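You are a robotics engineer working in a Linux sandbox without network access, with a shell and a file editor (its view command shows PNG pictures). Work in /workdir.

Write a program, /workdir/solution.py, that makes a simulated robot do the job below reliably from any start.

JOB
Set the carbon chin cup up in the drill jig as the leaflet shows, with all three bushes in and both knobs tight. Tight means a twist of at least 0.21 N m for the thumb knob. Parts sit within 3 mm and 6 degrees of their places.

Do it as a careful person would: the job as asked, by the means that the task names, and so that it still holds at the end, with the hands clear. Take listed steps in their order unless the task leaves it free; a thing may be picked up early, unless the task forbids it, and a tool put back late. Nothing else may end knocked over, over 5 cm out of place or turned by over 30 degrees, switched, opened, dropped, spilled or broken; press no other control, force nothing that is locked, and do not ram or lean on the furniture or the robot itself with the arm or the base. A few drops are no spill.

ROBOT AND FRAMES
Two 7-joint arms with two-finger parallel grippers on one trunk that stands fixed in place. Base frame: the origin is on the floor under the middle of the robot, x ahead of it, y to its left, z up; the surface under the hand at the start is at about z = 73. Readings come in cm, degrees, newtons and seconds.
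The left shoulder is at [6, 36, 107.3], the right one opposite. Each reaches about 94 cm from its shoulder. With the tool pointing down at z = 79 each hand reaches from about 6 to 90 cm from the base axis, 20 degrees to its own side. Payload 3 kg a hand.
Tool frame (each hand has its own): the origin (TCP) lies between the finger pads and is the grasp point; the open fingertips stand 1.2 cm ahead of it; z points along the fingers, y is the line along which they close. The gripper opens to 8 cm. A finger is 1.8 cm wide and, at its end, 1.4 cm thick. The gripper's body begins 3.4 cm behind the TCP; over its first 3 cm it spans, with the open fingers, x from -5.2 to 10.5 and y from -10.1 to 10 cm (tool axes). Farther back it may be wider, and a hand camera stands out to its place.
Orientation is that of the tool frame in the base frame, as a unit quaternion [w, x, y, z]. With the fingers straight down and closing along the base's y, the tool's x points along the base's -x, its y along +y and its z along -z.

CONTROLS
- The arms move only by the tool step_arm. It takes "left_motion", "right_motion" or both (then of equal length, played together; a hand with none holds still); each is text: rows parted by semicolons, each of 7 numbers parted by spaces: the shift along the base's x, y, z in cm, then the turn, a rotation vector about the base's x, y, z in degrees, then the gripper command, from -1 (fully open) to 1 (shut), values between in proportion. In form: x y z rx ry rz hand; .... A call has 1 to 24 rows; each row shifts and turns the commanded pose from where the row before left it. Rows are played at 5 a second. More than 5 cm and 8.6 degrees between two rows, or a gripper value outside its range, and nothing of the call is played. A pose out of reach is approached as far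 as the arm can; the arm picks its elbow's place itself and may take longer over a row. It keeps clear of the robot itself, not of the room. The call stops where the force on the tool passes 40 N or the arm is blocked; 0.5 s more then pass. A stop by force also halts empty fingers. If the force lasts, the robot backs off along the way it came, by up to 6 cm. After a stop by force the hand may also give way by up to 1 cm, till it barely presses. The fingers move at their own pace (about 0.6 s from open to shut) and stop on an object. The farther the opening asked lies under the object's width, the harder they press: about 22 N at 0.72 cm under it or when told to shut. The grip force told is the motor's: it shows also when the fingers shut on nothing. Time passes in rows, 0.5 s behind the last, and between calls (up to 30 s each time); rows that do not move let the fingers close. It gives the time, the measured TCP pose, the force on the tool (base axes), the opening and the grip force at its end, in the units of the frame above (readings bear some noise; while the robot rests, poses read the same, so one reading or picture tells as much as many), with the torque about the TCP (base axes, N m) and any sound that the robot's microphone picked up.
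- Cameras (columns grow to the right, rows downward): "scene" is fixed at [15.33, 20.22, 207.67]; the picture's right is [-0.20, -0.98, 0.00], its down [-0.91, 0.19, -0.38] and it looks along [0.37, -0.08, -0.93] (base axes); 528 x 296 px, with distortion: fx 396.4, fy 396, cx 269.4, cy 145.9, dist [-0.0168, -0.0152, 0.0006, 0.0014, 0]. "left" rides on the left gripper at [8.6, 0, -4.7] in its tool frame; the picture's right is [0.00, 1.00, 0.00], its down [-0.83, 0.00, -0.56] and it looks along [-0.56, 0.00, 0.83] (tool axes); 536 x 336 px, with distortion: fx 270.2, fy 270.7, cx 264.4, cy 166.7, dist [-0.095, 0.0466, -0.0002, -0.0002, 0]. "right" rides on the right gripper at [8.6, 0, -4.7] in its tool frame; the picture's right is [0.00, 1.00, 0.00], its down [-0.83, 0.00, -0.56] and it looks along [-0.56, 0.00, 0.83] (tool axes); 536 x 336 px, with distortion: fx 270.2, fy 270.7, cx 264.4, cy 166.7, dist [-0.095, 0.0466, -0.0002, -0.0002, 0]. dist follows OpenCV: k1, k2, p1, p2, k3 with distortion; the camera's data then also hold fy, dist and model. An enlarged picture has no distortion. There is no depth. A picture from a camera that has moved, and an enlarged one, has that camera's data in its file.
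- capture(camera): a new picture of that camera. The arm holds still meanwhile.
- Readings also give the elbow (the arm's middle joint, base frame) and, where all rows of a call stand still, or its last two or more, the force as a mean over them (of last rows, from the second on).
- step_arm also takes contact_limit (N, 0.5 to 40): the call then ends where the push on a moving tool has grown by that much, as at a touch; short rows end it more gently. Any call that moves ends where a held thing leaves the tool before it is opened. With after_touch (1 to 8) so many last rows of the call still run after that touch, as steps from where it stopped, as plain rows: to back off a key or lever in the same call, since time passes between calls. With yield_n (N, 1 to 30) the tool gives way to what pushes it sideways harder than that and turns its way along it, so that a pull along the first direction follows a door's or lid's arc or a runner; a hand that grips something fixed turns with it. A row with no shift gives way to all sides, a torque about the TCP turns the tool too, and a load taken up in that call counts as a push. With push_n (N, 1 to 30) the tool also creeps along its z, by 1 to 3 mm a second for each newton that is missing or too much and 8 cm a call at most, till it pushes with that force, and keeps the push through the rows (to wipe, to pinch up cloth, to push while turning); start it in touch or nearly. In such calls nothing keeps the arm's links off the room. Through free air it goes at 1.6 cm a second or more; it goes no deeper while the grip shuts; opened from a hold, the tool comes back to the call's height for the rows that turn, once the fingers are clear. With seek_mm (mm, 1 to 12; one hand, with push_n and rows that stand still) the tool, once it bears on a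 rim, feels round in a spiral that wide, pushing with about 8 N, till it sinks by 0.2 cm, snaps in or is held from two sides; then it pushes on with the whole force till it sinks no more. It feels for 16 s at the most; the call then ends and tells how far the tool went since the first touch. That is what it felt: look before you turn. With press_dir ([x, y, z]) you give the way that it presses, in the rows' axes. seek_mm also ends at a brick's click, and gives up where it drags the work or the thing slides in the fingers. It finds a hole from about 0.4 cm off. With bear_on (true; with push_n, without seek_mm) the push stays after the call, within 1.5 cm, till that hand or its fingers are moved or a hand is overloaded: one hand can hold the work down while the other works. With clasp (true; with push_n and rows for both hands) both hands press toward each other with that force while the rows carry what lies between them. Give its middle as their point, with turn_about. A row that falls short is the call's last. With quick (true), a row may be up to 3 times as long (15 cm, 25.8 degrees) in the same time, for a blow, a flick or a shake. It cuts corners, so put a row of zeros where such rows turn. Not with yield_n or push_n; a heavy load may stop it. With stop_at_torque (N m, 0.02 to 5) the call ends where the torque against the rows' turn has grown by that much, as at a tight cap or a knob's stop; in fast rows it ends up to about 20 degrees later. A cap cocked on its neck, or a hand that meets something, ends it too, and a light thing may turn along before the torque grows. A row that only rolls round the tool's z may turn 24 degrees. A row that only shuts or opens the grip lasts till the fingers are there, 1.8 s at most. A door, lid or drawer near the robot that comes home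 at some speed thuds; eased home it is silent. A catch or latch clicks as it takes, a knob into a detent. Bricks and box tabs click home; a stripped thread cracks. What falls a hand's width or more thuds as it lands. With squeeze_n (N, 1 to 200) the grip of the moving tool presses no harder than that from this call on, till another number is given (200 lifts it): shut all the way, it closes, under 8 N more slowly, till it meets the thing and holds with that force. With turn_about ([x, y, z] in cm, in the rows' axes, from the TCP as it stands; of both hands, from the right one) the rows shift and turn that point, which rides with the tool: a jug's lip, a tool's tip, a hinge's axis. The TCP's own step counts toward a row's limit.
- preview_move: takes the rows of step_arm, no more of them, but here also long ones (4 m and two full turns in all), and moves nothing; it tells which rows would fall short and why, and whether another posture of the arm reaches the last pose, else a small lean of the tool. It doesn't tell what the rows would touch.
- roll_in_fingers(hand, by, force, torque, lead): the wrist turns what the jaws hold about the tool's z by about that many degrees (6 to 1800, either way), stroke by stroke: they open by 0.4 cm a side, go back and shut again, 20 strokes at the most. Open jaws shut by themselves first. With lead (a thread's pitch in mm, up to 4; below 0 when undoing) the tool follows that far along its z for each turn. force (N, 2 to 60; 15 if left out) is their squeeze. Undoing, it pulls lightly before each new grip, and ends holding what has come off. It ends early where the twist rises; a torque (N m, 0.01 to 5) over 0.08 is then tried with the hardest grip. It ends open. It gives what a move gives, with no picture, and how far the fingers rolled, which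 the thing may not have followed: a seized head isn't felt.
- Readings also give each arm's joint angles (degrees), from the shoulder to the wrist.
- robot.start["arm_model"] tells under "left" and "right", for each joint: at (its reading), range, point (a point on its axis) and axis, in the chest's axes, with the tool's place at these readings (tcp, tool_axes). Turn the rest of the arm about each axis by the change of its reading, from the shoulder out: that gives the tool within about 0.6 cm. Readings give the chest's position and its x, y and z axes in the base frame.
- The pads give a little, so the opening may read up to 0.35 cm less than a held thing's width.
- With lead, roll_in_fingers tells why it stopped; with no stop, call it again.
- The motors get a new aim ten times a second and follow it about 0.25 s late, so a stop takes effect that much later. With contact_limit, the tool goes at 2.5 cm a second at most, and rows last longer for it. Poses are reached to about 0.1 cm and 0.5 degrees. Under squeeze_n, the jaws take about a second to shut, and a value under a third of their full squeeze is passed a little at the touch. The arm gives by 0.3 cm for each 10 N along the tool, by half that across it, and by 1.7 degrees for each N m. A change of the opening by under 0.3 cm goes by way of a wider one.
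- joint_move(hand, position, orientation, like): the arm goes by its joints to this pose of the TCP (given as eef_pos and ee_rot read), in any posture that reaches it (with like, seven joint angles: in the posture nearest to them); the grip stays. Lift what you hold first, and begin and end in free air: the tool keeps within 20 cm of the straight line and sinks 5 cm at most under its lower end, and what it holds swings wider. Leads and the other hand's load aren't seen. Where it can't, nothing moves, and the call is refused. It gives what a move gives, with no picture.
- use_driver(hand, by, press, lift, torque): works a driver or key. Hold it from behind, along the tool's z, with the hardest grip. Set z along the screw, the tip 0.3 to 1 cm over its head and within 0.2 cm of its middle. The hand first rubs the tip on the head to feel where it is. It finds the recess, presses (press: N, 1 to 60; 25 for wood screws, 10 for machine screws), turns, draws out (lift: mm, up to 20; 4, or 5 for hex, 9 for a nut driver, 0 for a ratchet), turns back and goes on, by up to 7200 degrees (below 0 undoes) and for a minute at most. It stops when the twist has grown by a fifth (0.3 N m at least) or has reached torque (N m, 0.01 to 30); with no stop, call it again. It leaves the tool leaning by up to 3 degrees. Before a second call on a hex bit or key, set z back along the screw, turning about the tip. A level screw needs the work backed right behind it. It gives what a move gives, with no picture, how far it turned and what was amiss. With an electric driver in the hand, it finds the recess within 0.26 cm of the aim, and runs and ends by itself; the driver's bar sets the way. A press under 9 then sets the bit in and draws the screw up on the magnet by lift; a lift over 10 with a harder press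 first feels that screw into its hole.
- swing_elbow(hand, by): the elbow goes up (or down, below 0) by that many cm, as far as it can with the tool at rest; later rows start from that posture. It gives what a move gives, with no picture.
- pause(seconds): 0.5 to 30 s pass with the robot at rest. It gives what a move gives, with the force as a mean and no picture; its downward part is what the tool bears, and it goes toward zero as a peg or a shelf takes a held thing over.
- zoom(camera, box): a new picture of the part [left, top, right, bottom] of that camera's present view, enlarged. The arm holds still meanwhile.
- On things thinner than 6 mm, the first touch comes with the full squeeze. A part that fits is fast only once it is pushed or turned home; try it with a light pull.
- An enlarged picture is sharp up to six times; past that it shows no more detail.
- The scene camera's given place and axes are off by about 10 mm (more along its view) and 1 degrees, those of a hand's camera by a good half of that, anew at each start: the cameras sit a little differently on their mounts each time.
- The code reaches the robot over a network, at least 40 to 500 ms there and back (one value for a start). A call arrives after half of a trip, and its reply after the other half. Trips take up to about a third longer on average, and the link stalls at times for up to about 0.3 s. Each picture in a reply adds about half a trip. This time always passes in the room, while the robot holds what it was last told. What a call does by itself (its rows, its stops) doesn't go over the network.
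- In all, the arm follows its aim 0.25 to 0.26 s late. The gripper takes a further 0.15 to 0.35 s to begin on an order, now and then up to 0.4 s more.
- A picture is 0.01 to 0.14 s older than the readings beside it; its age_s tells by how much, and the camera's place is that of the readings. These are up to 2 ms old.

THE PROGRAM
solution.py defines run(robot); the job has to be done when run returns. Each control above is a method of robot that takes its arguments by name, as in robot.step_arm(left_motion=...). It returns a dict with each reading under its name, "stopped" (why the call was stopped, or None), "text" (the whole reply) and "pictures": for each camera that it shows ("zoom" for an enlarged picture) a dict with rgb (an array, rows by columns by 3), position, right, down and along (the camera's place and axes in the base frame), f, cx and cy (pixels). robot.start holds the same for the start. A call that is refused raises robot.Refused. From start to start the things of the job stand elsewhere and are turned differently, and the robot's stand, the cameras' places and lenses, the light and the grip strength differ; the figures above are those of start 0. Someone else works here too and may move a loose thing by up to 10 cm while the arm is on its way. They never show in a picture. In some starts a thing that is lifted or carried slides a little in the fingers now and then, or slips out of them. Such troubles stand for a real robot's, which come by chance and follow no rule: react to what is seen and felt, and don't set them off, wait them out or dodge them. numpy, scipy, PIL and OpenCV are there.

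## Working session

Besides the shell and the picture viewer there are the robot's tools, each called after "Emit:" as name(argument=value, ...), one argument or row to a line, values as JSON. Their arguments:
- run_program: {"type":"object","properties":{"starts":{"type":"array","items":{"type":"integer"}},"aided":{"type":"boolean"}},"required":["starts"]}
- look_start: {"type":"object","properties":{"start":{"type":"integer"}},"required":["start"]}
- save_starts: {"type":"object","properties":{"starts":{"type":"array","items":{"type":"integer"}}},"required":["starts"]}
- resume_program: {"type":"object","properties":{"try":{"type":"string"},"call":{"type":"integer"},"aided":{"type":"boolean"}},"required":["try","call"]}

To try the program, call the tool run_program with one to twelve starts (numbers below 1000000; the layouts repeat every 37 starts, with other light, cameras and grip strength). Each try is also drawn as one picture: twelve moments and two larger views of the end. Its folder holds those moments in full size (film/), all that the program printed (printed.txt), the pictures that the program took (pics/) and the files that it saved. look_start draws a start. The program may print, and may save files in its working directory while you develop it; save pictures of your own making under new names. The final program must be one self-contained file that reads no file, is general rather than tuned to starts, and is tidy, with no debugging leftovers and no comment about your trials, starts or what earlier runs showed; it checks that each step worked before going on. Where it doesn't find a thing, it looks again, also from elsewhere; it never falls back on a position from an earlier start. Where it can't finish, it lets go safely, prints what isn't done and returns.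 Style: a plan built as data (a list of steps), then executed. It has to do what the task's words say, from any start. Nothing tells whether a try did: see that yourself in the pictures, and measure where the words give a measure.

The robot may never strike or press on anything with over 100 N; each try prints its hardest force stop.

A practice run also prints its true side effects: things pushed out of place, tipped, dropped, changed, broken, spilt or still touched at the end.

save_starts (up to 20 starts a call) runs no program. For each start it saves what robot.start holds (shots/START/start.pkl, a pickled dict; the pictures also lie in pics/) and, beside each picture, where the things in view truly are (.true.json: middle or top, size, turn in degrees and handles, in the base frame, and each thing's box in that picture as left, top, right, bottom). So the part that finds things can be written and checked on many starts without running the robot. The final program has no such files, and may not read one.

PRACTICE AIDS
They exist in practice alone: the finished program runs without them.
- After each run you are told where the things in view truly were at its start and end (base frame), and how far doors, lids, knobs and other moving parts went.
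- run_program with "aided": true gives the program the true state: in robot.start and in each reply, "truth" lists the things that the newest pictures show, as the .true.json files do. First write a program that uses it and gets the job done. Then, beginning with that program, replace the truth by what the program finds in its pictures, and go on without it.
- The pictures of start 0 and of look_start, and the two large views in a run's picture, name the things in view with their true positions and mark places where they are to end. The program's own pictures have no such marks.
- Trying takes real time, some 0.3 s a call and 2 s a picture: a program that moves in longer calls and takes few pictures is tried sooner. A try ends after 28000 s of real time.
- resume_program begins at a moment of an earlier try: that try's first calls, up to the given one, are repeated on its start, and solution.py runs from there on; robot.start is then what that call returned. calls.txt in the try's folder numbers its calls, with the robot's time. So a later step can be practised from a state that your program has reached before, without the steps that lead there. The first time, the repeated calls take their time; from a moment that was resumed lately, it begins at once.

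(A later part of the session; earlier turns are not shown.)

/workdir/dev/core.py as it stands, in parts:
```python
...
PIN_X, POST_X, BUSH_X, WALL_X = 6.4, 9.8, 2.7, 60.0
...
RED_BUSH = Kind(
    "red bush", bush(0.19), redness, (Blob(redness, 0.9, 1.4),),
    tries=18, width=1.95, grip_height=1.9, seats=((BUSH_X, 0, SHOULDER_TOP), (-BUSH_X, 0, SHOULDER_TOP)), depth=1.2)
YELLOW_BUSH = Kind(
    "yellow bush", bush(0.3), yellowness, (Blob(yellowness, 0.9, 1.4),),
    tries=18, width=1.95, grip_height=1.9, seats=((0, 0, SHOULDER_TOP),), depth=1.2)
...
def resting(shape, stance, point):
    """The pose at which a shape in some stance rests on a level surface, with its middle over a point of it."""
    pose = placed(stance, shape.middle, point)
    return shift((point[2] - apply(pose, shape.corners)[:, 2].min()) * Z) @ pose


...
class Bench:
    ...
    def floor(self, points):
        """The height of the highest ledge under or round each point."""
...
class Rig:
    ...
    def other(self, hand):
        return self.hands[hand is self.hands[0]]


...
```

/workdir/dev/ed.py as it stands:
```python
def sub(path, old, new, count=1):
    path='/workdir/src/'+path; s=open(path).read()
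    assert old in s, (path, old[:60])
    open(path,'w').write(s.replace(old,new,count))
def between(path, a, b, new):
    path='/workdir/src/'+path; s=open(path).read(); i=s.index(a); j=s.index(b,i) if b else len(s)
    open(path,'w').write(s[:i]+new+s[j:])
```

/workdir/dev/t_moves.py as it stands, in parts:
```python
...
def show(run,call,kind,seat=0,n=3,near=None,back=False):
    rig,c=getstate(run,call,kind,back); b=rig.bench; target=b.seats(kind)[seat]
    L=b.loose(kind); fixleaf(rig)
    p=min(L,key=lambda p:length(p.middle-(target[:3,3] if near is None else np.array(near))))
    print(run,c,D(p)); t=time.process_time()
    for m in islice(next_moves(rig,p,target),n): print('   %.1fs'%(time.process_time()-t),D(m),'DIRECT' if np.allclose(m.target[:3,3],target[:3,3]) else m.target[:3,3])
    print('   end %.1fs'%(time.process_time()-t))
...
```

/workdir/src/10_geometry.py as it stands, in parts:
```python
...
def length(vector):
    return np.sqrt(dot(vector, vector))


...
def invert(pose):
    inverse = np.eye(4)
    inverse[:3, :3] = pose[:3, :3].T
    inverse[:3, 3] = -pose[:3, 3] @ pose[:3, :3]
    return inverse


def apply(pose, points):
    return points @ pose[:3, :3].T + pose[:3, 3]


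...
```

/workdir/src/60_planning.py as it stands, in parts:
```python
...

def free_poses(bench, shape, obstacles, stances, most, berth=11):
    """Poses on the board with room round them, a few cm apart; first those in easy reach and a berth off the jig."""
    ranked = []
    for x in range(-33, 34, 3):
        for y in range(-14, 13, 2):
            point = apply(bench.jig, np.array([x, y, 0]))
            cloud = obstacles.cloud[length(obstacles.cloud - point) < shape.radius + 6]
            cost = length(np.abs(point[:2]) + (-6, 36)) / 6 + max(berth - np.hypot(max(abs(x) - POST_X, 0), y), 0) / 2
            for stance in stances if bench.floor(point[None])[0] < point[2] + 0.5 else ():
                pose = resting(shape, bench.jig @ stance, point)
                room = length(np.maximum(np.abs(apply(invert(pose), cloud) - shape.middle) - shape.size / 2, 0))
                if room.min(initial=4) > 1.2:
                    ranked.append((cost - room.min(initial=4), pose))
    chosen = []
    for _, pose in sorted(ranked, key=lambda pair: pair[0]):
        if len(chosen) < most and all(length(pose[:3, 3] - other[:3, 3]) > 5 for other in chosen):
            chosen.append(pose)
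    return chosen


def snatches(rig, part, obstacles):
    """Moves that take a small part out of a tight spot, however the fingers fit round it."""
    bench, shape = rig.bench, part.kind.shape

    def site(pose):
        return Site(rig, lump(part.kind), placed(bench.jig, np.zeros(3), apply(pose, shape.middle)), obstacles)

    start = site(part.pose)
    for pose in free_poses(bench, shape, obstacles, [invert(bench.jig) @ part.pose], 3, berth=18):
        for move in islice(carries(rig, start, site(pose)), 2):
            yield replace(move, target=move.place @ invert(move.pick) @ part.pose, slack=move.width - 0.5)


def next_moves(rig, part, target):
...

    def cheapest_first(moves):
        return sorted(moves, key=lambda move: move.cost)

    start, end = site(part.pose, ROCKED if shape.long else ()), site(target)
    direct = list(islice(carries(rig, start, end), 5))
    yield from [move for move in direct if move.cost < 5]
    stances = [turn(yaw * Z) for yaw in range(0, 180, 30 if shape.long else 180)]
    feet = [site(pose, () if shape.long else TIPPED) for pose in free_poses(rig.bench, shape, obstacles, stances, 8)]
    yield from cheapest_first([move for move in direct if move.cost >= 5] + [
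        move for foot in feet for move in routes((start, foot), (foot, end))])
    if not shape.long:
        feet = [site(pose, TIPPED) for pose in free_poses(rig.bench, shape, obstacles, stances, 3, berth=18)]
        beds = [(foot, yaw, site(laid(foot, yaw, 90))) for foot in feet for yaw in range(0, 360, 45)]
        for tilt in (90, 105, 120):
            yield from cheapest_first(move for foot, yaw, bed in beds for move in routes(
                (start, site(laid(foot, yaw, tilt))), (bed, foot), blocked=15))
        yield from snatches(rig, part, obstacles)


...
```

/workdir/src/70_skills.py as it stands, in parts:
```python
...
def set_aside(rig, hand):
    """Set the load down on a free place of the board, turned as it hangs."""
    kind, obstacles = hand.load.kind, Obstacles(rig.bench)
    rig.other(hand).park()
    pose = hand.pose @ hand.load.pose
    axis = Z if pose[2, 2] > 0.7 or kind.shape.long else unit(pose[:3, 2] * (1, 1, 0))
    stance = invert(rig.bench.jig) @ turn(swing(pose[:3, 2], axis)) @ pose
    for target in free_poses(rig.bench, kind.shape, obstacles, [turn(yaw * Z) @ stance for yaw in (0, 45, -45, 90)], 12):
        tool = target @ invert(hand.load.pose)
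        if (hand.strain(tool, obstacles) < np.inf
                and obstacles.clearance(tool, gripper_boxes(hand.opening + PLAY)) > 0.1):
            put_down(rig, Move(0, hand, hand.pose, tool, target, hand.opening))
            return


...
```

```bash
cd /workdir && dev/py - <<'E'
import sys; sys.path.insert(0,'dev')
from ed import *
f='60_planning.py'
between(f,'def free_poses','def snatches','''def free_poses(bench, shape, obstacles, stances, most, berth=11):
    """So many poses on each half of the board with room round them; first those in easy reach and a berth off the jig."""
    ranked = []
    for x in range(-33, 34, 3):
        for y in range(-14, 13, 2):
            point = apply(bench.jig, np.array([x, y, 0]))
            cloud = obstacles.cloud[length(obstacles.cloud - point) < shape.radius + 6]
            cost = length(np.abs(point[:2]) + (-6, 36)) / 6 + max(berth - np.hypot(max(abs(x) - POST_X, 0), y), 0) / 2
            for stance in stances if bench.floor(point[None])[0] < point[2] + 0.5 else ():
                pose = resting(shape, bench.jig @ stance, point)
                room = length(np.maximum(np.abs(apply(invert(pose), cloud) - shape.middle) - shape.size / 2, 0))
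                if room.min(initial=4) > 1.2:
                    ranked.append((cost - room.min(initial=4), x > 0, pose))
    chosen, counts = [], Counter()
    for _, half, pose in sorted(ranked, key=lambda entry: entry[0]):
        if counts[half] < most and all(length(pose[:3, 3] - other[:3, 3]) > 5 for other in chosen):
            chosen.append(pose)
            counts[half] += 1
    return chosen


''')
sub(f,'[invert(bench.jig) @ part.pose], 3, berth=18)','[invert(bench.jig) @ part.pose], 2, berth=18)')
sub(f,'obstacles, stances, 8)]','obstacles, stances, 5)]')
sub(f,'obstacles, stances, 3, berth=18)]','obstacles, stances, 2, berth=18)]')
sub('70_skills.py','(0, 45, -45, 90)], 12)','(0, 45, -45, 90)], 8)')
E
dev/build.sh; cat > dev/t_a.py <<'E'
from t_moves import *
show('019_start13',249,RED_BUSH,n=4,near=(78,-9,74))
show('018_start11',342,YELLOW_BUSH,n=2)
E
dev/py dev/t_a.py; dev/py dev/t_moves.py
```

```text
019_start13 253 <red bush [78.35 -9.59 74.  ] ax=[ 1.  0. -0.] yaw=-180 sc=0.85>
   16.5s <move right 12.07 pick=T([78.86 -9.59 74.79] yaw=0 lean=[  0. -10.]) place=T([ 59.61 -32.66  75.81] yaw=45 lean=[ 7. -7.]) target ax=[0.71 0.71 0.  ]> [ 58.37 -33.9   75.02]
   16.5s <move right 12.35 pick=T([78.86 -9.59 74.79] yaw=0 lean=[  0. -10.]) place=T([ 59.61 -33.38  75.81] yaw=-45 lean=[-7. -7.]) target ax=[ 0.71 -0.71  0.  ]> [ 58.37 -32.14  75.02]
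   16.5s <move right 12.65 pick=T([78.86 -9.59 74.79] yaw=0 lean=[  0. -10.]) place=T([ 59.76 -33.02  75.81] yaw=0 lean=[  0. -10.]) target ax=[1. 0. 0.]> [ 58.   -33.02  75.02]
   16.5s <move right 14.42 pick=T([78.86 -9.59 74.79] yaw=0 lean=[  0. -10.]) place=T([ 58.89 -32.66  75.81] yaw=135 lean=[7. 7.]) target ax=[-0.71  0.71  0.  ]> [ 60.14 -33.9   75.02]
   end 16.5s
018_start11 344 <yellow bush [70.66 10.91 75.02] ax=[-0.3   0.95  0.  ] yaw=131 sc=0.75>
   16.7s <move left 6.35 pick=T([70.87 10.91 75.8 ] yaw=-180 lean=[-0. 15.]) place=T([ 64.23 -22.85  75.78] yaw=-45 lean=[-11. -11.]) target ax=[-0.46 -0.89  0.  ]> [ 64.95 -21.88  75.01]
   16.7s <move left 7.10 pick=T([70.87 10.91 75.8 ] yaw=-180 lean=[-0. 15.]) place=T([ 64.27 -22.82  75.78] yaw=-60 lean=[-13.  -8.]) target ax=[-0.67 -0.74  0.  ]> [ 65.22 -22.07  75.01]
   end 16.7s
016_start2 343 <red bush [ 55.19 -32.74  73.83] ax=[-0.28  0.96 -0.01] yaw=-86 sc=0.71>
   9.5s <move right 12.55 pick=T([ 54.9  -31.73  74.84] yaw=106 lean=[-44. -13.]) place=T([60.07 -9.5  76.42] yaw=150 lean=[19. 32.]) target ax=[-0.12  0.07  0.99]> [59.47 -9.15 74.01]
   9.5s <move right 12.84 pick=T([ 54.9  -31.73  74.84] yaw=106 lean=[-44. -13.]) place=T([ 60.05 -15.5   76.42] yaw=150 lean=[19. 32.]) target ax=[-0.12  0.07  0.99]> [ 59.45 -15.15  74.01]
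   9.5s <move right 15.01 pick=T([ 54.9  -31.73  74.84] yaw=106 lean=[-44. -13.]) place=T([48.65 17.34 76.42] yaw=45 lean=[ 26. -26.]) target ax=[0.1  0.1  0.99]> [49.14 17.83 74.01]
   end 9.5s
016_start2 252 <red bush [ 48.23 -24.97  75.29] ax=[-0.  0.  1.] yaw=0 sc=0.83>
   1.9s <move left 2.12 pick=T([ 48.19 -24.91  76.74] yaw=-60 lean=[-4. -3.]) place=T([59.32 14.75 83.68] yaw=-90 lean=[-5.  0.]) target ax=[0. 0. 1.]> DIRECT
   1.9s <move left 2.23 pick=T([ 48.21 -24.9   76.74] yaw=-75 lean=[-5. -1.]) place=T([59.34 14.75 83.68] yaw=-105 lean=[-5.  1.]) target ax=[0. 0. 1.]> DIRECT
   1.9s <move left 2.24 pick=T([ 48.18 -24.92  76.74] yaw=-45 lean=[-4. -4.]) place=T([59.36 14.74 83.68] yaw=-120 lean=[-4.  3.]) target ax=[0. 0. 1.]> DIRECT
   end 1.9s
016_start15 298 <yellow bush [53.82  5.13 74.98] ax=[ 0.67  0.74 -0.  ] yaw=-132 sc=0.78>
   16.1s <move left 12.06 pick=T([54.07  5.42 75.74] yaw=-132 lean=[ 15. -13.]) place=T([56.26 29.44 75.75] yaw=-90 lean=[20. -0.]) target ax=[0. 1. 0.]> [56.26 27.81 75.  ]
   16.1s <move left 12.13 pick=T([54.07  5.42 75.74] yaw=-132 lean=[ 15. -13.]) place=T([56.27 35.44 75.75] yaw=-90 lean=[20. -0.]) target ax=[0. 1. 0.]> [56.27 33.81 75.  ]
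   16.1s <move left 12.75 pick=T([54.07  5.42 75.74] yaw=-132 lean=[ 15. -13.]) place=T([56.53 29.33 75.75] yaw=-135 lean=[ 14. -14.]) target ax=[0.71 0.71 0.  ]> [55.38 28.18 75.  ]
   end 16.1s
016_start15 255 <yellow bush [ 56.1  -41.09  74.27] ax=[ 0.  0. -1.] yaw=-180 sc=0.76>
   14.6s <move right 16.97 pick=T([ 56.57 -41.09  74.61] yaw=0 lean=[ 0. 50.]) place=T([ 64.23 -28.14  75.79] yaw=90 lean=[25. -0.]) target ax=[ 0.    0.97 -0.26]> [ 64.23 -29.15  75.57]
   14.6s <move right 18.76 pick=T([ 56.57 -41.09  74.61] yaw=0 lean=[ 0. 50.]) place=T([ 64.37 -28.09  75.79] yaw=135 lean=[18. 18.]) target ax=[-0.68  0.68 -0.26]> [ 65.08 -28.8   75.57]
   14.6s <move right 18.88 pick=T([ 56.57 -41.09  74.61] yaw=0 lean=[ 0. 50.]) place=T([ 64.09 -28.09  75.79] yaw=45 lean=[ 18. -18.]) target ax=[ 0.68  0.68 -0.26]> [ 63.38 -28.8   75.57]
   end 14.6s
016_start6 189 <green form [81.67 16.49 76.13] ax=[0. 0. 1.] yaw=73 sc=0.85>
   0.4s <move left 3.16 pick=T([81.66 16.44 75.73] yaw=-107 lean=[ 5. -1.]) place=T([69.26  1.93 77.87] yaw=-90 lean=[5. 0.]) target ax=[0. 0. 1.]> DIRECT
   0.4s <move left 4.56 pick=T([81.66 16.44 75.73] yaw=-107 lean=[ 5. -1.]) place=T([69.26  1.93 77.87] yaw=-90 lean=[5. 0.]) target ax=[0. 0. 1.]> DIRECT
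   1.8s <move left 5.56 pick=T([81.69 16.53 75.73] yaw=73 lean=[-5.  2.]) place=T([69.26  1.93 77.87] yaw=-90 lean=[5. 0.]) target ax=[0. 0. 1.]> DIRECT
   end 1.8s
016_start11 443 <thumb knob [ 48.69 -29.3   74.43] ax=[-0.75  0.06  0.66] yaw=175 sc=0.79>
   0.9s <move left 4.08 pick=T([ 48.09 -29.25  75.21] yaw=176 lean=[ -2. -28.]) place=T([64.33 -2.61 84.97] yaw=-90 lean=[-20.   0.]) target ax=[0. 0. 1.]> DIRECT
   0.9s <move left 4.50 pick=T([ 48.1  -29.15  75.48] yaw=-173 lean=[ -9. -19.]) place=T([64.57 -2.48 85.15] yaw=-126 lean=[-24.  18.]) target ax=[0. 0. 1.]> DIRECT
   0.9s <move right 4.87 pick=T([ 48.32 -29.17  75.27] yaw=6 lean=[-11.  -4.]) place=T([64.1  -2.48 84.84] yaw=126 lean=[-36. -26.]) target ax=[0. 0. 1.]> DIRECT
   end 0.9s
016_start17 328 <yellow bush [ 56.32 -20.53  75.26] ax=[-0. -0.  1.] yaw=-0 sc=0.61>
   2.5s <move left 2.59 pick=T([ 56.32 -20.53  76.71] yaw=-150 lean=[ 0. -0.]) place=T([69.29 11.95 83.74] yaw=-75 lean=[ 0. -0.]) target ax=[0. 0. 1.]> DIRECT
   2.5s <move left 2.62 pick=T([ 56.2  -20.46  76.7 ] yaw=-30 lean=[-5. -9.]) place=T([69.36 12.07 83.73] yaw=-120 lean=[-9.  5.]) target ax=[0. 0. 1.]> DIRECT
   2.5s <move left 2.63 pick=T([ 56.32 -20.53  76.71] yaw=-135 lean=[ 0. -0.]) place=T([69.29 11.95 83.74] yaw=-90 lean=[ 0. -0.]) target ax=[0. 0. 1.]> DIRECT
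   end 2.5s
```

Emit:
run_program(
  starts=[13,1,5,7,8,9],
  aided=true,
)

```text
start 13: the program ran to its end; ended at 2112 s after 781 calls; force stops 0; side effects: none; picture: runs/020_start13/film.png
truly, at the start (base frame, cm): dowel pin middle [60.2, 23.4, 75.8], turned 81.0 degrees; dowel pin middle [50.6, -15.9, 75.8], turned -26.0 degrees; green form middle [71.0, 12.0, 76.1], turned -110.0 degrees; carbon chin cup middle [47.5, 3.5, 75.5], turned 144.0 degrees; drill template middle [78.1, -33.6, 74.4], turned -70.0 degrees; red drill bush middle [78.4, -9.6, 73.9], turned -90.0 degrees; yellow drill bush middle [67.0, -33.3, 75.2], turned 109.0 degrees; red drill bush middle [46.4, -42.8, 74.2], turned -39.0 degrees; thumb knob middle [57.9, -23.9, 75.1], turned 29.0 degrees; thumb knob middle [64.8, -23.6, 75.1], turned 134.0 degrees; drill jig base middle [59.3, -3.0, 78.7], turned -90.0 degrees; drill jig kit board middle [60.8, -3.0, 74.2], turned -90.0 degrees; drill jig leaflet middle [89.8, 2.9, 86.3], turned -89.0 degrees
truly, at the end (base frame, cm): dowel pin middle [59.3, 3.4, 76.5], turned 56.0 degrees; dowel pin middle [59.3, -9.4, 76.5], turned 98.0 degrees; green form middle [59.4, -3.0, 78.2], turned -90.0 degrees; carbon chin cup middle [59.5, -2.9, 79.2], turned 89.0 degrees; drill template middle [59.3, -3.0, 81.6], turned -90.0 degrees; red drill bush middle [59.4, -0.3, 82.2], turned 68.0 degrees; yellow drill bush middle [59.3, -3.0, 82.2], turned 176.0 degrees; red drill bush middle [59.3, -5.7, 82.2], turned -39.0 degrees; thumb knob middle [59.3, 6.8, 83.3], turned 11.0 degrees; thumb knob middle [59.3, -12.8, 83.3], turned 84.0 degrees
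right dowel pin into the base: the dowel pin left the fingers
right dowel pin into the base: the dowel pin is not where it was seen
right dowel pin into the base: the dowel pin has moved
right dowel pin into the base: the dowel pin is not where it was seen
left red bush into the template: the red bush left the fingers
the knob took a twist of 0.34 N m
right knob on its stud: the thumb knob left the fingers
right knob on its stud: the thumb knob left the fingers
the knob took a twist of 0.33 N m
t=2111 calls=781 cpu=437

start 1: the program ran to its end; ended at 1621 s after 667 calls; force stops 0; side effects: none; picture: runs/020_start1/film.png
truly, at the start (base frame, cm): dowel pin middle [55.1, 2.0, 75.8], turned 57.0 degrees; dowel pin middle [53.8, -12.6, 75.8], turned -36.0 degrees; green form middle [77.2, 32.4, 76.1], turned 171.0 degrees; carbon chin cup middle [72.9, 20.4, 75.5], turned -168.0 degrees; drill template middle [71.0, -24.2, 74.6], turned 175.0 degrees; red drill bush middle [71.1, -30.5, 75.2], turned 124.0 degrees; yellow drill bush middle [56.5, -1.6, 75.2], turned 89.0 degrees; red drill bush middle [68.0, -34.8, 75.2], turned -46.0 degrees; thumb knob middle [56.1, -43.4, 74.1], turned 117.0 degrees; thumb knob middle [47.0, -36.4, 74.1], turned 16.0 degrees; drill jig base middle [64.3, -3.0, 78.7], turned -90.0 degrees; drill jig kit board middle [65.8, -3.0, 74.2], turned -90.0 degrees
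truly, at the end (base frame, cm): dowel pin middle [64.2, -9.4, 76.5], turned 109.0 degrees; dowel pin middle [64.2, 3.4, 76.5], turned -23.0 degrees; green form middle [64.2, -3.0, 78.2], turned 90.0 degrees; carbon chin cup middle [64.1, -3.1, 79.2], turned 90.0 degrees; drill template middle [64.2, -3.0, 81.6], turned -90.0 degrees; red drill bush middle [64.2, -0.3, 82.2], turned -177.0 degrees; yellow drill bush middle [64.2, -3.0, 82.2], turned 14.0 degrees; red drill bush middle [64.2, -5.7, 82.2], turned 14.0 degrees; thumb knob middle [64.2, -12.8, 83.3], turned 42.0 degrees; thumb knob middle [64.2, 6.8, 83.3], turned 116.0 degrees
left dowel pin into the base: the dowel pin does not go in
template on the posts: the drill template has moved
template on the posts: the drill template is not where it was seen
the knob took a twist of 0.37 N m
the knob took a twist of 0.36 N m
t=1621 calls=667 cpu=244

start 5: the program ran to its end; ended at 1297 s after 485 calls; force stops 0; side effects: none; picture: runs/020_start5/film.png
truly, at the start (base frame, cm): dowel pin middle [45.8, 7.3, 74.8], turned 174.0 degrees; dowel pin middle [51.3, 19.2, 75.8], turned -57.0 degrees; green form middle [76.8, 33.6, 76.1], turned 87.0 degrees; carbon chin cup middle [47.8, 27.1, 75.1], turned -91.0 degrees; drill template middle [72.4, -16.1, 74.6], turned 12.0 degrees; red drill bush middle [76.7, 18.7, 75.2], turned -68.0 degrees; yellow drill bush middle [59.2, -23.3, 75.2], turned 178.0 degrees; red drill bush middle [59.3, -5.6, 75.2], turned -13.0 degrees; thumb knob middle [73.3, 7.9, 75.1], turned 146.0 degrees; thumb knob middle [65.4, -27.1, 74.2], turned -39.0 degrees; drill jig base middle [64.3, 12.0, 78.7], turned -90.0 degrees; drill jig kit board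 middle [65.8, 12.0, 74.2], turned -90.0 degrees
truly, at the end (base frame, cm): dowel pin middle [64.3, 5.6, 76.5], turned 174.0 degrees; dowel pin middle [64.3, 18.4, 76.5], turned -86.0 degrees; green form middle [64.3, 12.0, 78.2], turned 90.0 degrees; carbon chin cup middle [64.3, 11.9, 79.2], turned -89.0 degrees; drill template middle [64.3, 12.0, 81.6], turned 90.0 degrees; red drill bush middle [64.3, 14.7, 82.2], turned -99.0 degrees; yellow drill bush middle [64.3, 12.0, 82.2], turned 118.0 degrees; red drill bush middle [64.3, 9.3, 82.2], turned 73.0 degrees; thumb knob middle [64.3, 21.8, 83.3], turned -137.0 degrees; thumb knob middle [64.3, 2.2, 83.3], turned -61.0 degrees
the knob took a twist of 0.34 N m
the knob took a twist of 0.38 N m
t=1297 calls=485 cpu=180

start 7: the program ran to its end; ended at 1233 s after 515 calls; force stops 0; side effects: none; picture: runs/020_start7/film.png
truly, at the start (base frame, cm): dowel pin middle [63.7, -13.3, 75.8], turned -67.0 degrees; green form middle [65.0, 13.7, 76.1], turned 3.0 degrees; carbon chin cup middle [64.4, 28.4, 75.5], turned -124.0 degrees; drill template middle [66.7, -37.7, 74.6], turned 177.0 degrees; red drill bush middle [68.3, 2.8, 75.2], turned -108.0 degrees; yellow drill bush middle [46.7, -17.0, 75.2], turned 61.0 degrees; red drill bush middle [37.8, -33.0, 74.2], turned -45.0 degrees; thumb knob middle [38.7, -6.3, 74.2], turned 63.0 degrees; thumb knob middle [47.4, -40.3, 75.1], turned 6.0 degrees; drill jig base middle [54.3, -3.0, 78.7], turned -90.0 degrees; drill jig kit board middle [55.8, -3.0, 74.2], turned -90.0 degrees; drill jig leaflet middle [88.8, -5.9, 86.3], turned -76.0 degrees
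truly, at the end (base frame, cm): dowel pin middle [54.3, -9.4, 76.5], turned 163.0 degrees; dowel pin middle [54.3, 3.4, 76.5], turned -52.0 degrees; green form middle [54.3, -2.9, 78.2], turned -90.0 degrees; carbon chin cup middle [54.3, -2.9, 79.2], turned -90.0 degrees; drill template middle [54.2, -3.0, 81.6], turned -90.0 degrees; red drill bush middle [54.2, -0.3, 82.2], turned -109.0 degrees; yellow drill bush middle [54.2, -3.0, 82.2], turned 90.0 degrees; red drill bush middle [54.2, -5.7, 82.2], turned 16.0 degrees; thumb knob middle [54.3, 6.8, 83.3], turned 47.0 degrees; thumb knob middle [54.3, -12.8, 83.3], turned 53.0 degrees
chin cup on the form: the chin cup left the fingers
the knob took a twist of 0.39 N m
the knob took a twist of 0.37 N m
t=1233 calls=515 cpu=200

start 8: the program ran to its end; ended at 1218 s after 487 calls; force stops 0; side effects: none; picture: runs/020_start8/film.png
truly, at the start (base frame, cm): dowel pin middle [83.7, 31.9, 75.8], turned 21.0 degrees; dowel pin middle [50.7, 20.5, 74.8], turned 169.0 degrees; green form middle [77.9, 43.2, 76.1], turned -154.0 degrees; carbon chin cup middle [53.6, 8.2, 75.2], turned -86.0 degrees; drill template middle [85.9, -21.1, 74.6], turned 172.0 degrees; red drill bush middle [78.3, 14.4, 75.2], turned -160.0 degrees; yellow drill bush middle [66.0, -22.8, 75.2], turned -105.0 degrees; red drill bush middle [56.7, -0.4, 75.2], turned 127.0 degrees; thumb knob middle [71.1, -16.7, 75.1], turned 91.0 degrees; thumb knob middle [54.9, -9.0, 75.1], turned -133.0 degrees; drill jig base middle [69.3, 7.0, 78.7], turned -90.0 degrees; drill jig kit board middle [70.8, 7.0, 74.2], turned -90.0 degrees
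truly, at the end (base frame, cm): dowel pin middle [69.3, 0.6, 76.5], turned -22.0 degrees; dowel pin middle [69.3, 13.4, 76.5], turned 146.0 degrees; green form middle [69.4, 7.1, 78.2], turned -90.0 degrees; carbon chin cup middle [69.3, 7.0, 79.2], turned -89.0 degrees; drill template middle [69.3, 7.0, 81.6], turned -90.0 degrees; red drill bush middle [69.3, 9.7, 82.2], turned -83.0 degrees; yellow drill bush middle [69.3, 7.0, 82.2], turned -61.0 degrees; red drill bush middle [69.3, 4.3, 82.2], turned 96.0 degrees; thumb knob middle [69.3, -2.8, 83.3], turned 81.0 degrees; thumb knob middle [69.3, 16.8, 83.3], turned -134.0 degrees
the knob took a twist of 0.34 N m
the knob took a twist of 0.36 N m
t=1218 calls=487 cpu=183

start 9: the program ran to its end; ended at 563 s after 275 calls; force stops 0; side effects: none; picture: runs/020_start9/film.png
truly, at the start (base frame, cm): dowel pin middle [61.3, 33.9, 75.8], turned -166.0 degrees; dowel pin middle [72.3, 17.7, 75.8], turned -92.0 degrees; green form middle [50.3, 31.5, 76.1], turned 175.0 degrees; carbon chin cup middle [44.4, 22.5, 75.4], turned 2.0 degrees; drill template middle [42.5, -16.9, 73.6], turned 90.0 degrees; red drill bush middle [72.3, -13.3, 75.2], turned 5.0 degrees; yellow drill bush middle [52.5, -39.5, 75.2], turned 32.0 degrees; red drill bush middle [60.8, -37.9, 75.2], turned -52.0 degrees; thumb knob middle [43.7, -36.8, 74.2], turned 139.0 degrees; thumb knob middle [75.0, -23.2, 75.1], turned 26.0 degrees; drill jig base middle [59.3, -3.0, 78.7], turned -90.0 degrees; drill jig kit board middle [60.8, -3.0, 74.2], turned -90.0 degrees; drill jig leaflet middle [92.8, 1.1, 86.3], turned -99.0 degrees
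truly, at the end (base frame, cm): dowel pin middle [59.3, -9.4, 76.5], turned -90.0 degrees; dowel pin middle [59.3, 3.4, 76.5], turned -121.0 degrees; green form middle [59.3, -3.1, 78.2], turned 90.0 degrees; carbon chin cup middle [59.4, -3.0, 79.2], turned -90.0 degrees; drill template middle [42.5, -16.9, 73.6], turned 90.0 degrees; red drill bush middle [72.3, -13.3, 75.2], turned 5.0 degrees; yellow drill bush middle [52.5, -39.5, 75.2], turned 32.0 degrees; red drill bush middle [60.8, -37.9, 75.2], turned -52.0 degrees; thumb knob middle [43.7, -36.8, 74.2], turned 139.0 degrees; thumb knob middle [75.0, -23.2, 75.1], turned 26.0 degrees
template on the posts: there is no way to grip the drill template
template on the posts: there is no way to grip the drill template
template on the posts: there is no way to grip the drill template
template on the posts: there is no way to grip the drill template
template on the posts: there is no way to grip the drill template
template on the posts: there is no way to grip the drill template
template on the posts: there is no way to grip the drill template
template on the posts: there is no way to grip the drill template
template on the posts: there is no way to grip the drill template
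template on the posts: there is no way to grip the drill template
not done: template on the posts; left red bush into the template; yellow bush into the template; right red bush into the template; left knob on its stud; left knob run down; left knob tight; right knob on its stud; right knob run down; right knob tight; whole jig checked
t=563 calls=275 cpu=160
```

```bash
cd /workdir && for r in 020_start13 020_start1 019_start3 020_start5 020_start9; do echo == $r; a=$(grep -n "PRINT done: form" runs/$r/log.txt | head -1 | cut -d: -f1); b=$(grep -n "PRINT done: chin" runs/$r/log.txt | head -1 | cut -d: -f1); sed -n "$((a-2))p;$((b-24)),${b}p" runs/$r/log.txt | grep -v "zoom\|pic \|> let_go\|> measure\|watcher" | sed -E "s/ M=\[[^]]*\] q=\[[^]]*\]//; s/ +/ /g" | cut -c1-230; done
```

```text
== 020_start13
[ 756.1 # 316] < put_down <green form mid=[59.35 -3.05 78.28] tilt=0 yaw=-90 sc=0.86 err=[-0.05 -0.05 0.08] ttilt=0 tyaw=-90.0> cpu=4.3
[ 813.5 # 338] . step_arm {'right_motion': 23} T([ 65.12 -24.42 99.73] yaw=105 lean=[31. 8.]) w=8.00 g=0 F=[-0.7 0. 0.1] 
[ 813.5 # 340] < measure_load <chin cup mid=[59.33 -3.02 85.08] tilt=0 yaw=-89 sc=1.03 err=[ 0.03 -0.02 -0.02] ttilt=3 tyaw=90.0> cpu=1.0
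[ 813.5 # 340] > lower_load <move left cost=1.28 pick=T([47.51 3.37 75.9 ] yaw=-37 lean=[5. 2.]) place=T([59.3 -3.09 79.59] yaw=-90 lean=[ 5. -0.])> 2.70
[ 817.8 # 341] . step_arm {'left_motion': 7, 'contact_limit': 5} T([59.4 -3.02 82.68] yaw=-91 lean=[5. 0.]) w=4.99 g=20 F=[0.2 0.4 0.3] 
[ 823.6 # 342] . step_arm {'left_motion': 23, 'contact_limit': 5} T([59.42 -3.06 79.62] yaw=-91 lean=[ 5. -0.]) w=4.99 g=21 F=[0.4 0.1 1. ] STOP row 23 (left hand): touch
[ 823.6 # 344] < measure_load <chin cup mid=[59.45 -2.94 79.33] tilt=0 yaw=-91 sc=1.15 err=[-0.05 -0.04 0.03] ttilt=3 tyaw=89.0> cpu=1.1
[ 827.5 # 345] . step_arm {'left_motion': 1} T([59.42 -3.06 79.62] yaw=-91 lean=[ 5. -0.]) w=5.97 g=0 F=[ 0.2 0.3 -0.3] 
[ 830.0 # 346] . step_arm {'left_motion': 8} T([59.42 -2.97 86.05] yaw=-91 lean=[ 5. -0.]) w=5.97 g=0 F=[ 0.6 -0.1 0. ] 
[ 831.5 # 347] . step_arm {'left_motion': 1} T([59.41 -2.98 86.06] yaw=-91 lean=[ 5. -0.]) w=7.96 g=0 F=[-1. -0.3 -0.1] 
[ 831.5 # 349] < put_down <chin cup mid=[59.46 -2.93 79.26] tilt=0 yaw=-91 sc=1.17 err=[ 0.06 -0.03 0.06] ttilt=0 tyaw=89.0> cpu=3.6
[ 831.5 # 349] sits True <chin cup mid=[59.46 -2.93 79.26] tilt=0 yaw=-91 sc=1.17 err=[ 0.06 -0.03 0.06] ttilt=0 tyaw=89.0> miss=0.20 1.1
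[ 831.5 # 349] PRINT done: chin cup on the form
== 020_start1
[ 642.6 # 332] < put_down <green form mid=[64.28 -3.09 78.31] tilt=0 yaw=-90 sc=0.87 err=[-0.02 -0.09 0.11] ttilt=0 tyaw=90.0> cpu=5.1
[ 687.0 # 350] . step_arm {'right_motion': 21} T([ 64.3 -25.11 100.01] yaw=90 lean=[32. -0.]) w=8.00 g=0 F=[0.5 0.6 0.1] 
[ 687.0 # 352] < measure_load <chin cup mid=[64.22 -3.11 85.12] tilt=0 yaw=-90 sc=1.03 err=[ 0.02 -0.01 0.02] ttilt=3 tyaw=90.0> cpu=1.7
[ 687.0 # 352] > lower_load <move left cost=0.86 pick=T([72.86 20.46 75.98] yaw=12 lean=[-3. -0.]) place=T([64.26 -3.06 79.63] yaw=-90 lean=[ 0. -0.])> 2.70
[ 691.3 # 353] . step_arm {'left_motion': 7, 'contact_limit': 5} T([64.2 -3.04 82.76] yaw=-90 lean=[0. 1.]) w=4.96 g=28 F=[-0.2 1. -0.5] 
[ 696.6 # 354] . step_arm {'left_motion': 23, 'contact_limit': 5} T([64.26 -3.09 79.68] yaw=-90 lean=[0. 1.]) w=4.96 g=28 F=[0.1 1. 2.8] 
[ 696.6 # 356] < measure_load <chin cup mid=[64.24 -3.12 79.33] tilt=0 yaw=-90 sc=1.06 err=[ 0.04 -0.02 0.03] ttilt=2 tyaw=90.0> cpu=1.0
[ 699.4 # 357] . step_arm {'left_motion': 1} T([64.26 -3.11 79.53] yaw=-90 lean=[1. 0.]) w=5.98 g=0 F=[ 0.1 -0.2 0.1] 
[ 701.7 # 358] . step_arm {'left_motion': 8} T([64.2 -3.13 85.94] yaw=-90 lean=[1. 0.]) w=5.98 g=0 F=[-0.4 0.2 0.2] 
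[ 703.0 # 359] . step_arm {'left_motion': 1} T([64.22 -3.15 85.98] yaw=-90 lean=[1. 0.]) w=7.97 g=0 F=[0.5 0.3 0.5] 
[ 703.0 # 361] < put_down <chin cup mid=[64.22 -3.14 79.25] tilt=0 yaw=-90 sc=1.15 err=[ 0.02 -0.04 0.05] ttilt=0 tyaw=90.0> cpu=4.3
[ 703.0 # 361] sits True <chin cup mid=[64.22 -3.14 79.25] tilt=0 yaw=-90 sc=1.15 err=[ 0.02 -0.04 0.05] ttilt=0 tyaw=90.0> miss=0.10 0.4
[ 703.0 # 361] PRINT done: chin cup on the form
== 019_start3
[ 341.9 # 169] < put_down <green form mid=[69.34 6.98 78.32] tilt=0 yaw=-90 sc=0.90 err=[ 0.04 -0.02 0.12] ttilt=0 tyaw=-90.0> cpu=3.8
[ 387.9 # 187] . step_arm {'right_motion': 21} T([ 69.32 -15.09 99.7 ] yaw=90 lean=[32. 0.]) w=7.98 g=0 F=[ 0. -1. -0.6] 
[ 387.9 # 189] < measure_load <chin cup mid=[69.28 7.11 84.83] tilt=1 yaw=-94 sc=1.02 err=[0.08 0.01 0.03] ttilt=5 tyaw=-94.0> cpu=0.9
[ 387.9 # 189] > lower_load <move left cost=1.78 pick=T([60.16 36.79 75.99] yaw=27 lean=[-6. 1.]) place=T([69.32 6.97 79.64] yaw=-90 lean=[ 5. -0.])> 2.70
[ 391.7 # 190] . step_arm {'left_motion': 6, 'contact_limit': 5} T([69.27 7.06 82.91] yaw=-86 lean=[4. 0.]) w=4.96 g=26 F=[-0.3 -1. 0. ] 
[ 397.2 # 191] . step_arm {'left_motion': 23, 'contact_limit': 5} T([69.31 6.96 79.93] yaw=-86 lean=[4. 0.]) w=4.96 g=26 F=[ 0.2 -0.3 -0.9] STOP row 23 (left hand): touch
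[ 397.2 # 193] < measure_load <chin cup mid=[69.36 7.11 79.42] tilt=1 yaw=-90 sc=1.03 err=[0.06 0.01 0.02] ttilt=5 tyaw=-90.0> cpu=0.8
[ 400.3 # 194] . step_arm {'left_motion': 1} T([69.31 6.97 79.93] yaw=-86 lean=[4. 0.]) w=5.93 g=0 F=[-0.2 0.7 0.2] 
[ 402.7 # 195] . step_arm {'left_motion': 8} T([69.25 7.01 86.43] yaw=-86 lean=[4. 0.]) w=5.93 g=0 F=[-0.8 0. 0.1] 
[ 404.1 # 196] . step_arm {'left_motion': 1} T([69.25 7. 86.42] yaw=-86 lean=[4. 0.]) w=7.98 g=0 F=[ 0.2 -0.1 -0.8] 
[ 404.1 # 198] < put_down <chin cup mid=[69.29 7.07 79.27] tilt=0 yaw=-90 sc=1.18 err=[-0.01 -0.03 0.07] ttilt=0 tyaw=-90.0> cpu=3.2
[ 404.1 # 198] sits True <chin cup mid=[69.29 7.07 79.27] tilt=0 yaw=-90 sc=1.18 err=[-0.01 -0.03 0.07] ttilt=0 tyaw=-90.0> miss=0.06 0.2
[ 404.1 # 198] PRINT done: chin cup on the form
== 020_start5
[ 326.7 # 171] < put_down <green form mid=[64.27 11.96 78.28] tilt=0 yaw=-90 sc=0.87 err=[-0.03 -0.04 0.08] ttilt=0 tyaw=90.0> cpu=3.5
[ 368.4 # 189] . step_arm {'right_motion': 21} T([ 64.05 -10.02 99.53] yaw=90 lean=[32. -0.]) w=7.98 g=0 F=[ 0. -0.8 0.1] 
[ 368.4 # 191] < measure_load <chin cup mid=[64.17 11.95 84.97] tilt=1 yaw=-91 sc=0.97 err=[-0.03 -0.05 0.07] ttilt=4 tyaw=-89.0> cpu=1.0
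[ 368.4 # 191] > lower_load <move left cost=3.23 pick=T([47.78 27.1 75.24] yaw=-91 lean=[ 0. -8.]) place=T([64.27 11.98 79.31] yaw=-90 lean=[ 0. -0.])> 2.70
[ 372.2 # 192] . step_arm {'left_motion': 7, 'contact_limit': 5} T([64.31 11.93 82.31] yaw=-90 lean=[1. 0.]) w=4.95 g=41 F=[-0.7 0.4 -1.1] 
[ 377.5 # 193] . step_arm {'left_motion': 23, 'contact_limit': 5} T([64.35 11.9 79.39] yaw=-90 lean=[1. 0.]) w=4.95 g=41 F=[-1. 0.8 3.5] 
[ 377.5 # 195] < measure_load <chin cup mid=[64.32 11.87 79.35] tilt=1 yaw=-90 sc=1.04 err=[ 0.02 -0.03 0.05] ttilt=3 tyaw=-89.0> cpu=1.0
[ 380.4 # 196] . step_arm {'left_motion': 1} T([64.34 11.89 79.19] yaw=-90 lean=[1. 0.]) w=5.88 g=0 F=[-0.2 0.2 -0.8] 
[ 382.8 # 197] . step_arm {'left_motion': 8} T([64.15 11.98 85.58] yaw=-90 lean=[1. 0.]) w=5.88 g=0 F=[-0.2 -0.7 0.2] 
[ 383.9 # 198] . step_arm {'left_motion': 1} T([64.17 11.98 85.6 ] yaw=-89 lean=[1. 0.]) w=7.97 g=0 F=[-0.1 0.8 0.2] 
[ 383.9 # 200] < put_down <chin cup mid=[64.28 11.89 79.26] tilt=0 yaw=-90 sc=1.08 err=[-0.02 -0.01 0.06] ttilt=0 tyaw=-89.0> cpu=3.5
[ 383.9 # 200] sits True <chin cup mid=[64.28 11.89 79.26] tilt=0 yaw=-90 sc=1.08 err=[-0.02 -0.01 0.06] ttilt=0 tyaw=-89.0> miss=0.13 0.5
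[ 383.9 # 200] PRINT done: chin cup on the form
== 020_start9
[ 361.3 # 183] < put_down <green form mid=[59.31 -3.07 78.32] tilt=0 yaw=-90 sc=0.87 err=[0.01 0.03 0.12] ttilt=0 tyaw=90.0> cpu=3.4
[ 405.2 # 201] . step_arm {'right_motion': 19} T([ 53.69 -24.44 99.62] yaw=75 lean=[31. -8.]) w=8.00 g=0 F=[-0.1 0.4 0.6] 
[ 405.2 # 203] < measure_load <chin cup mid=[59.23 -2.96 84.89] tilt=2 yaw=-90 sc=1.10 err=[-0.07 -0.06 0.09] ttilt=1 tyaw=-90.0> cpu=1.2
[ 405.2 # 203] > lower_load <move left cost=2.28 pick=T([44.5 22.56 75.88] yaw=2 lean=[-1. 3.]) place=T([59.31 -3.15 79.58] yaw=-90 lean=[15. -0.])> 2.70
[ 409.5 # 204] . step_arm {'left_motion': 7, 'contact_limit': 5} T([59.37 -3.22 82.76] yaw=-90 lean=[17. -0.]) w=4.94 g=31 F=[-0.7 -0.4 -0.4] 
[ 415.0 # 205] . step_arm {'left_motion': 23, 'contact_limit': 5} T([59.34 -3.21 79.6 ] yaw=-90 lean=[17. -0.]) w=4.94 g=32 F=[ 0.3 -0.2 0.1] STOP row 23 (left hand): touch
[ 415.0 # 207] < measure_load <chin cup mid=[59.34 -2.94 79.24] tilt=2 yaw=-90 sc=1.18 err=[-0.06 0.06 0.04] ttilt=1 tyaw=-90.0> cpu=0.9
[ 418.2 # 208] . step_arm {'left_motion': 1} T([59.34 -3.21 79.6 ] yaw=-90 lean=[17. -0.]) w=5.98 g=0 F=[-0.6 0.3 0.1] 
[ 420.6 # 209] . step_arm {'left_motion': 8} T([59.33 -3.24 86.1 ] yaw=-90 lean=[17. -0.]) w=5.98 g=0 F=[ 0.1 0.6 -0.1] 
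[ 421.8 # 210] . step_arm {'left_motion': 1} T([59.33 -3.25 86.12] yaw=-90 lean=[17. -0.]) w=8.02 g=0 F=[-0.3 0.8 -0.2] 
[ 421.8 # 212] < put_down <chin cup mid=[59.35 -2.96 79.32] tilt=0 yaw=-90 sc=1.13 err=[-0.05 0.04 0.12] ttilt=0 tyaw=-90.0> cpu=3.4
[ 421.8 # 212] sits True <chin cup mid=[59.35 -2.96 79.32] tilt=0 yaw=-90 sc=1.13 err=[-0.05 0.04 0.12] ttilt=0 tyaw=-90.0> miss=0.12 0.2
[ 421.8 # 212] PRINT done: chin cup on the form
```

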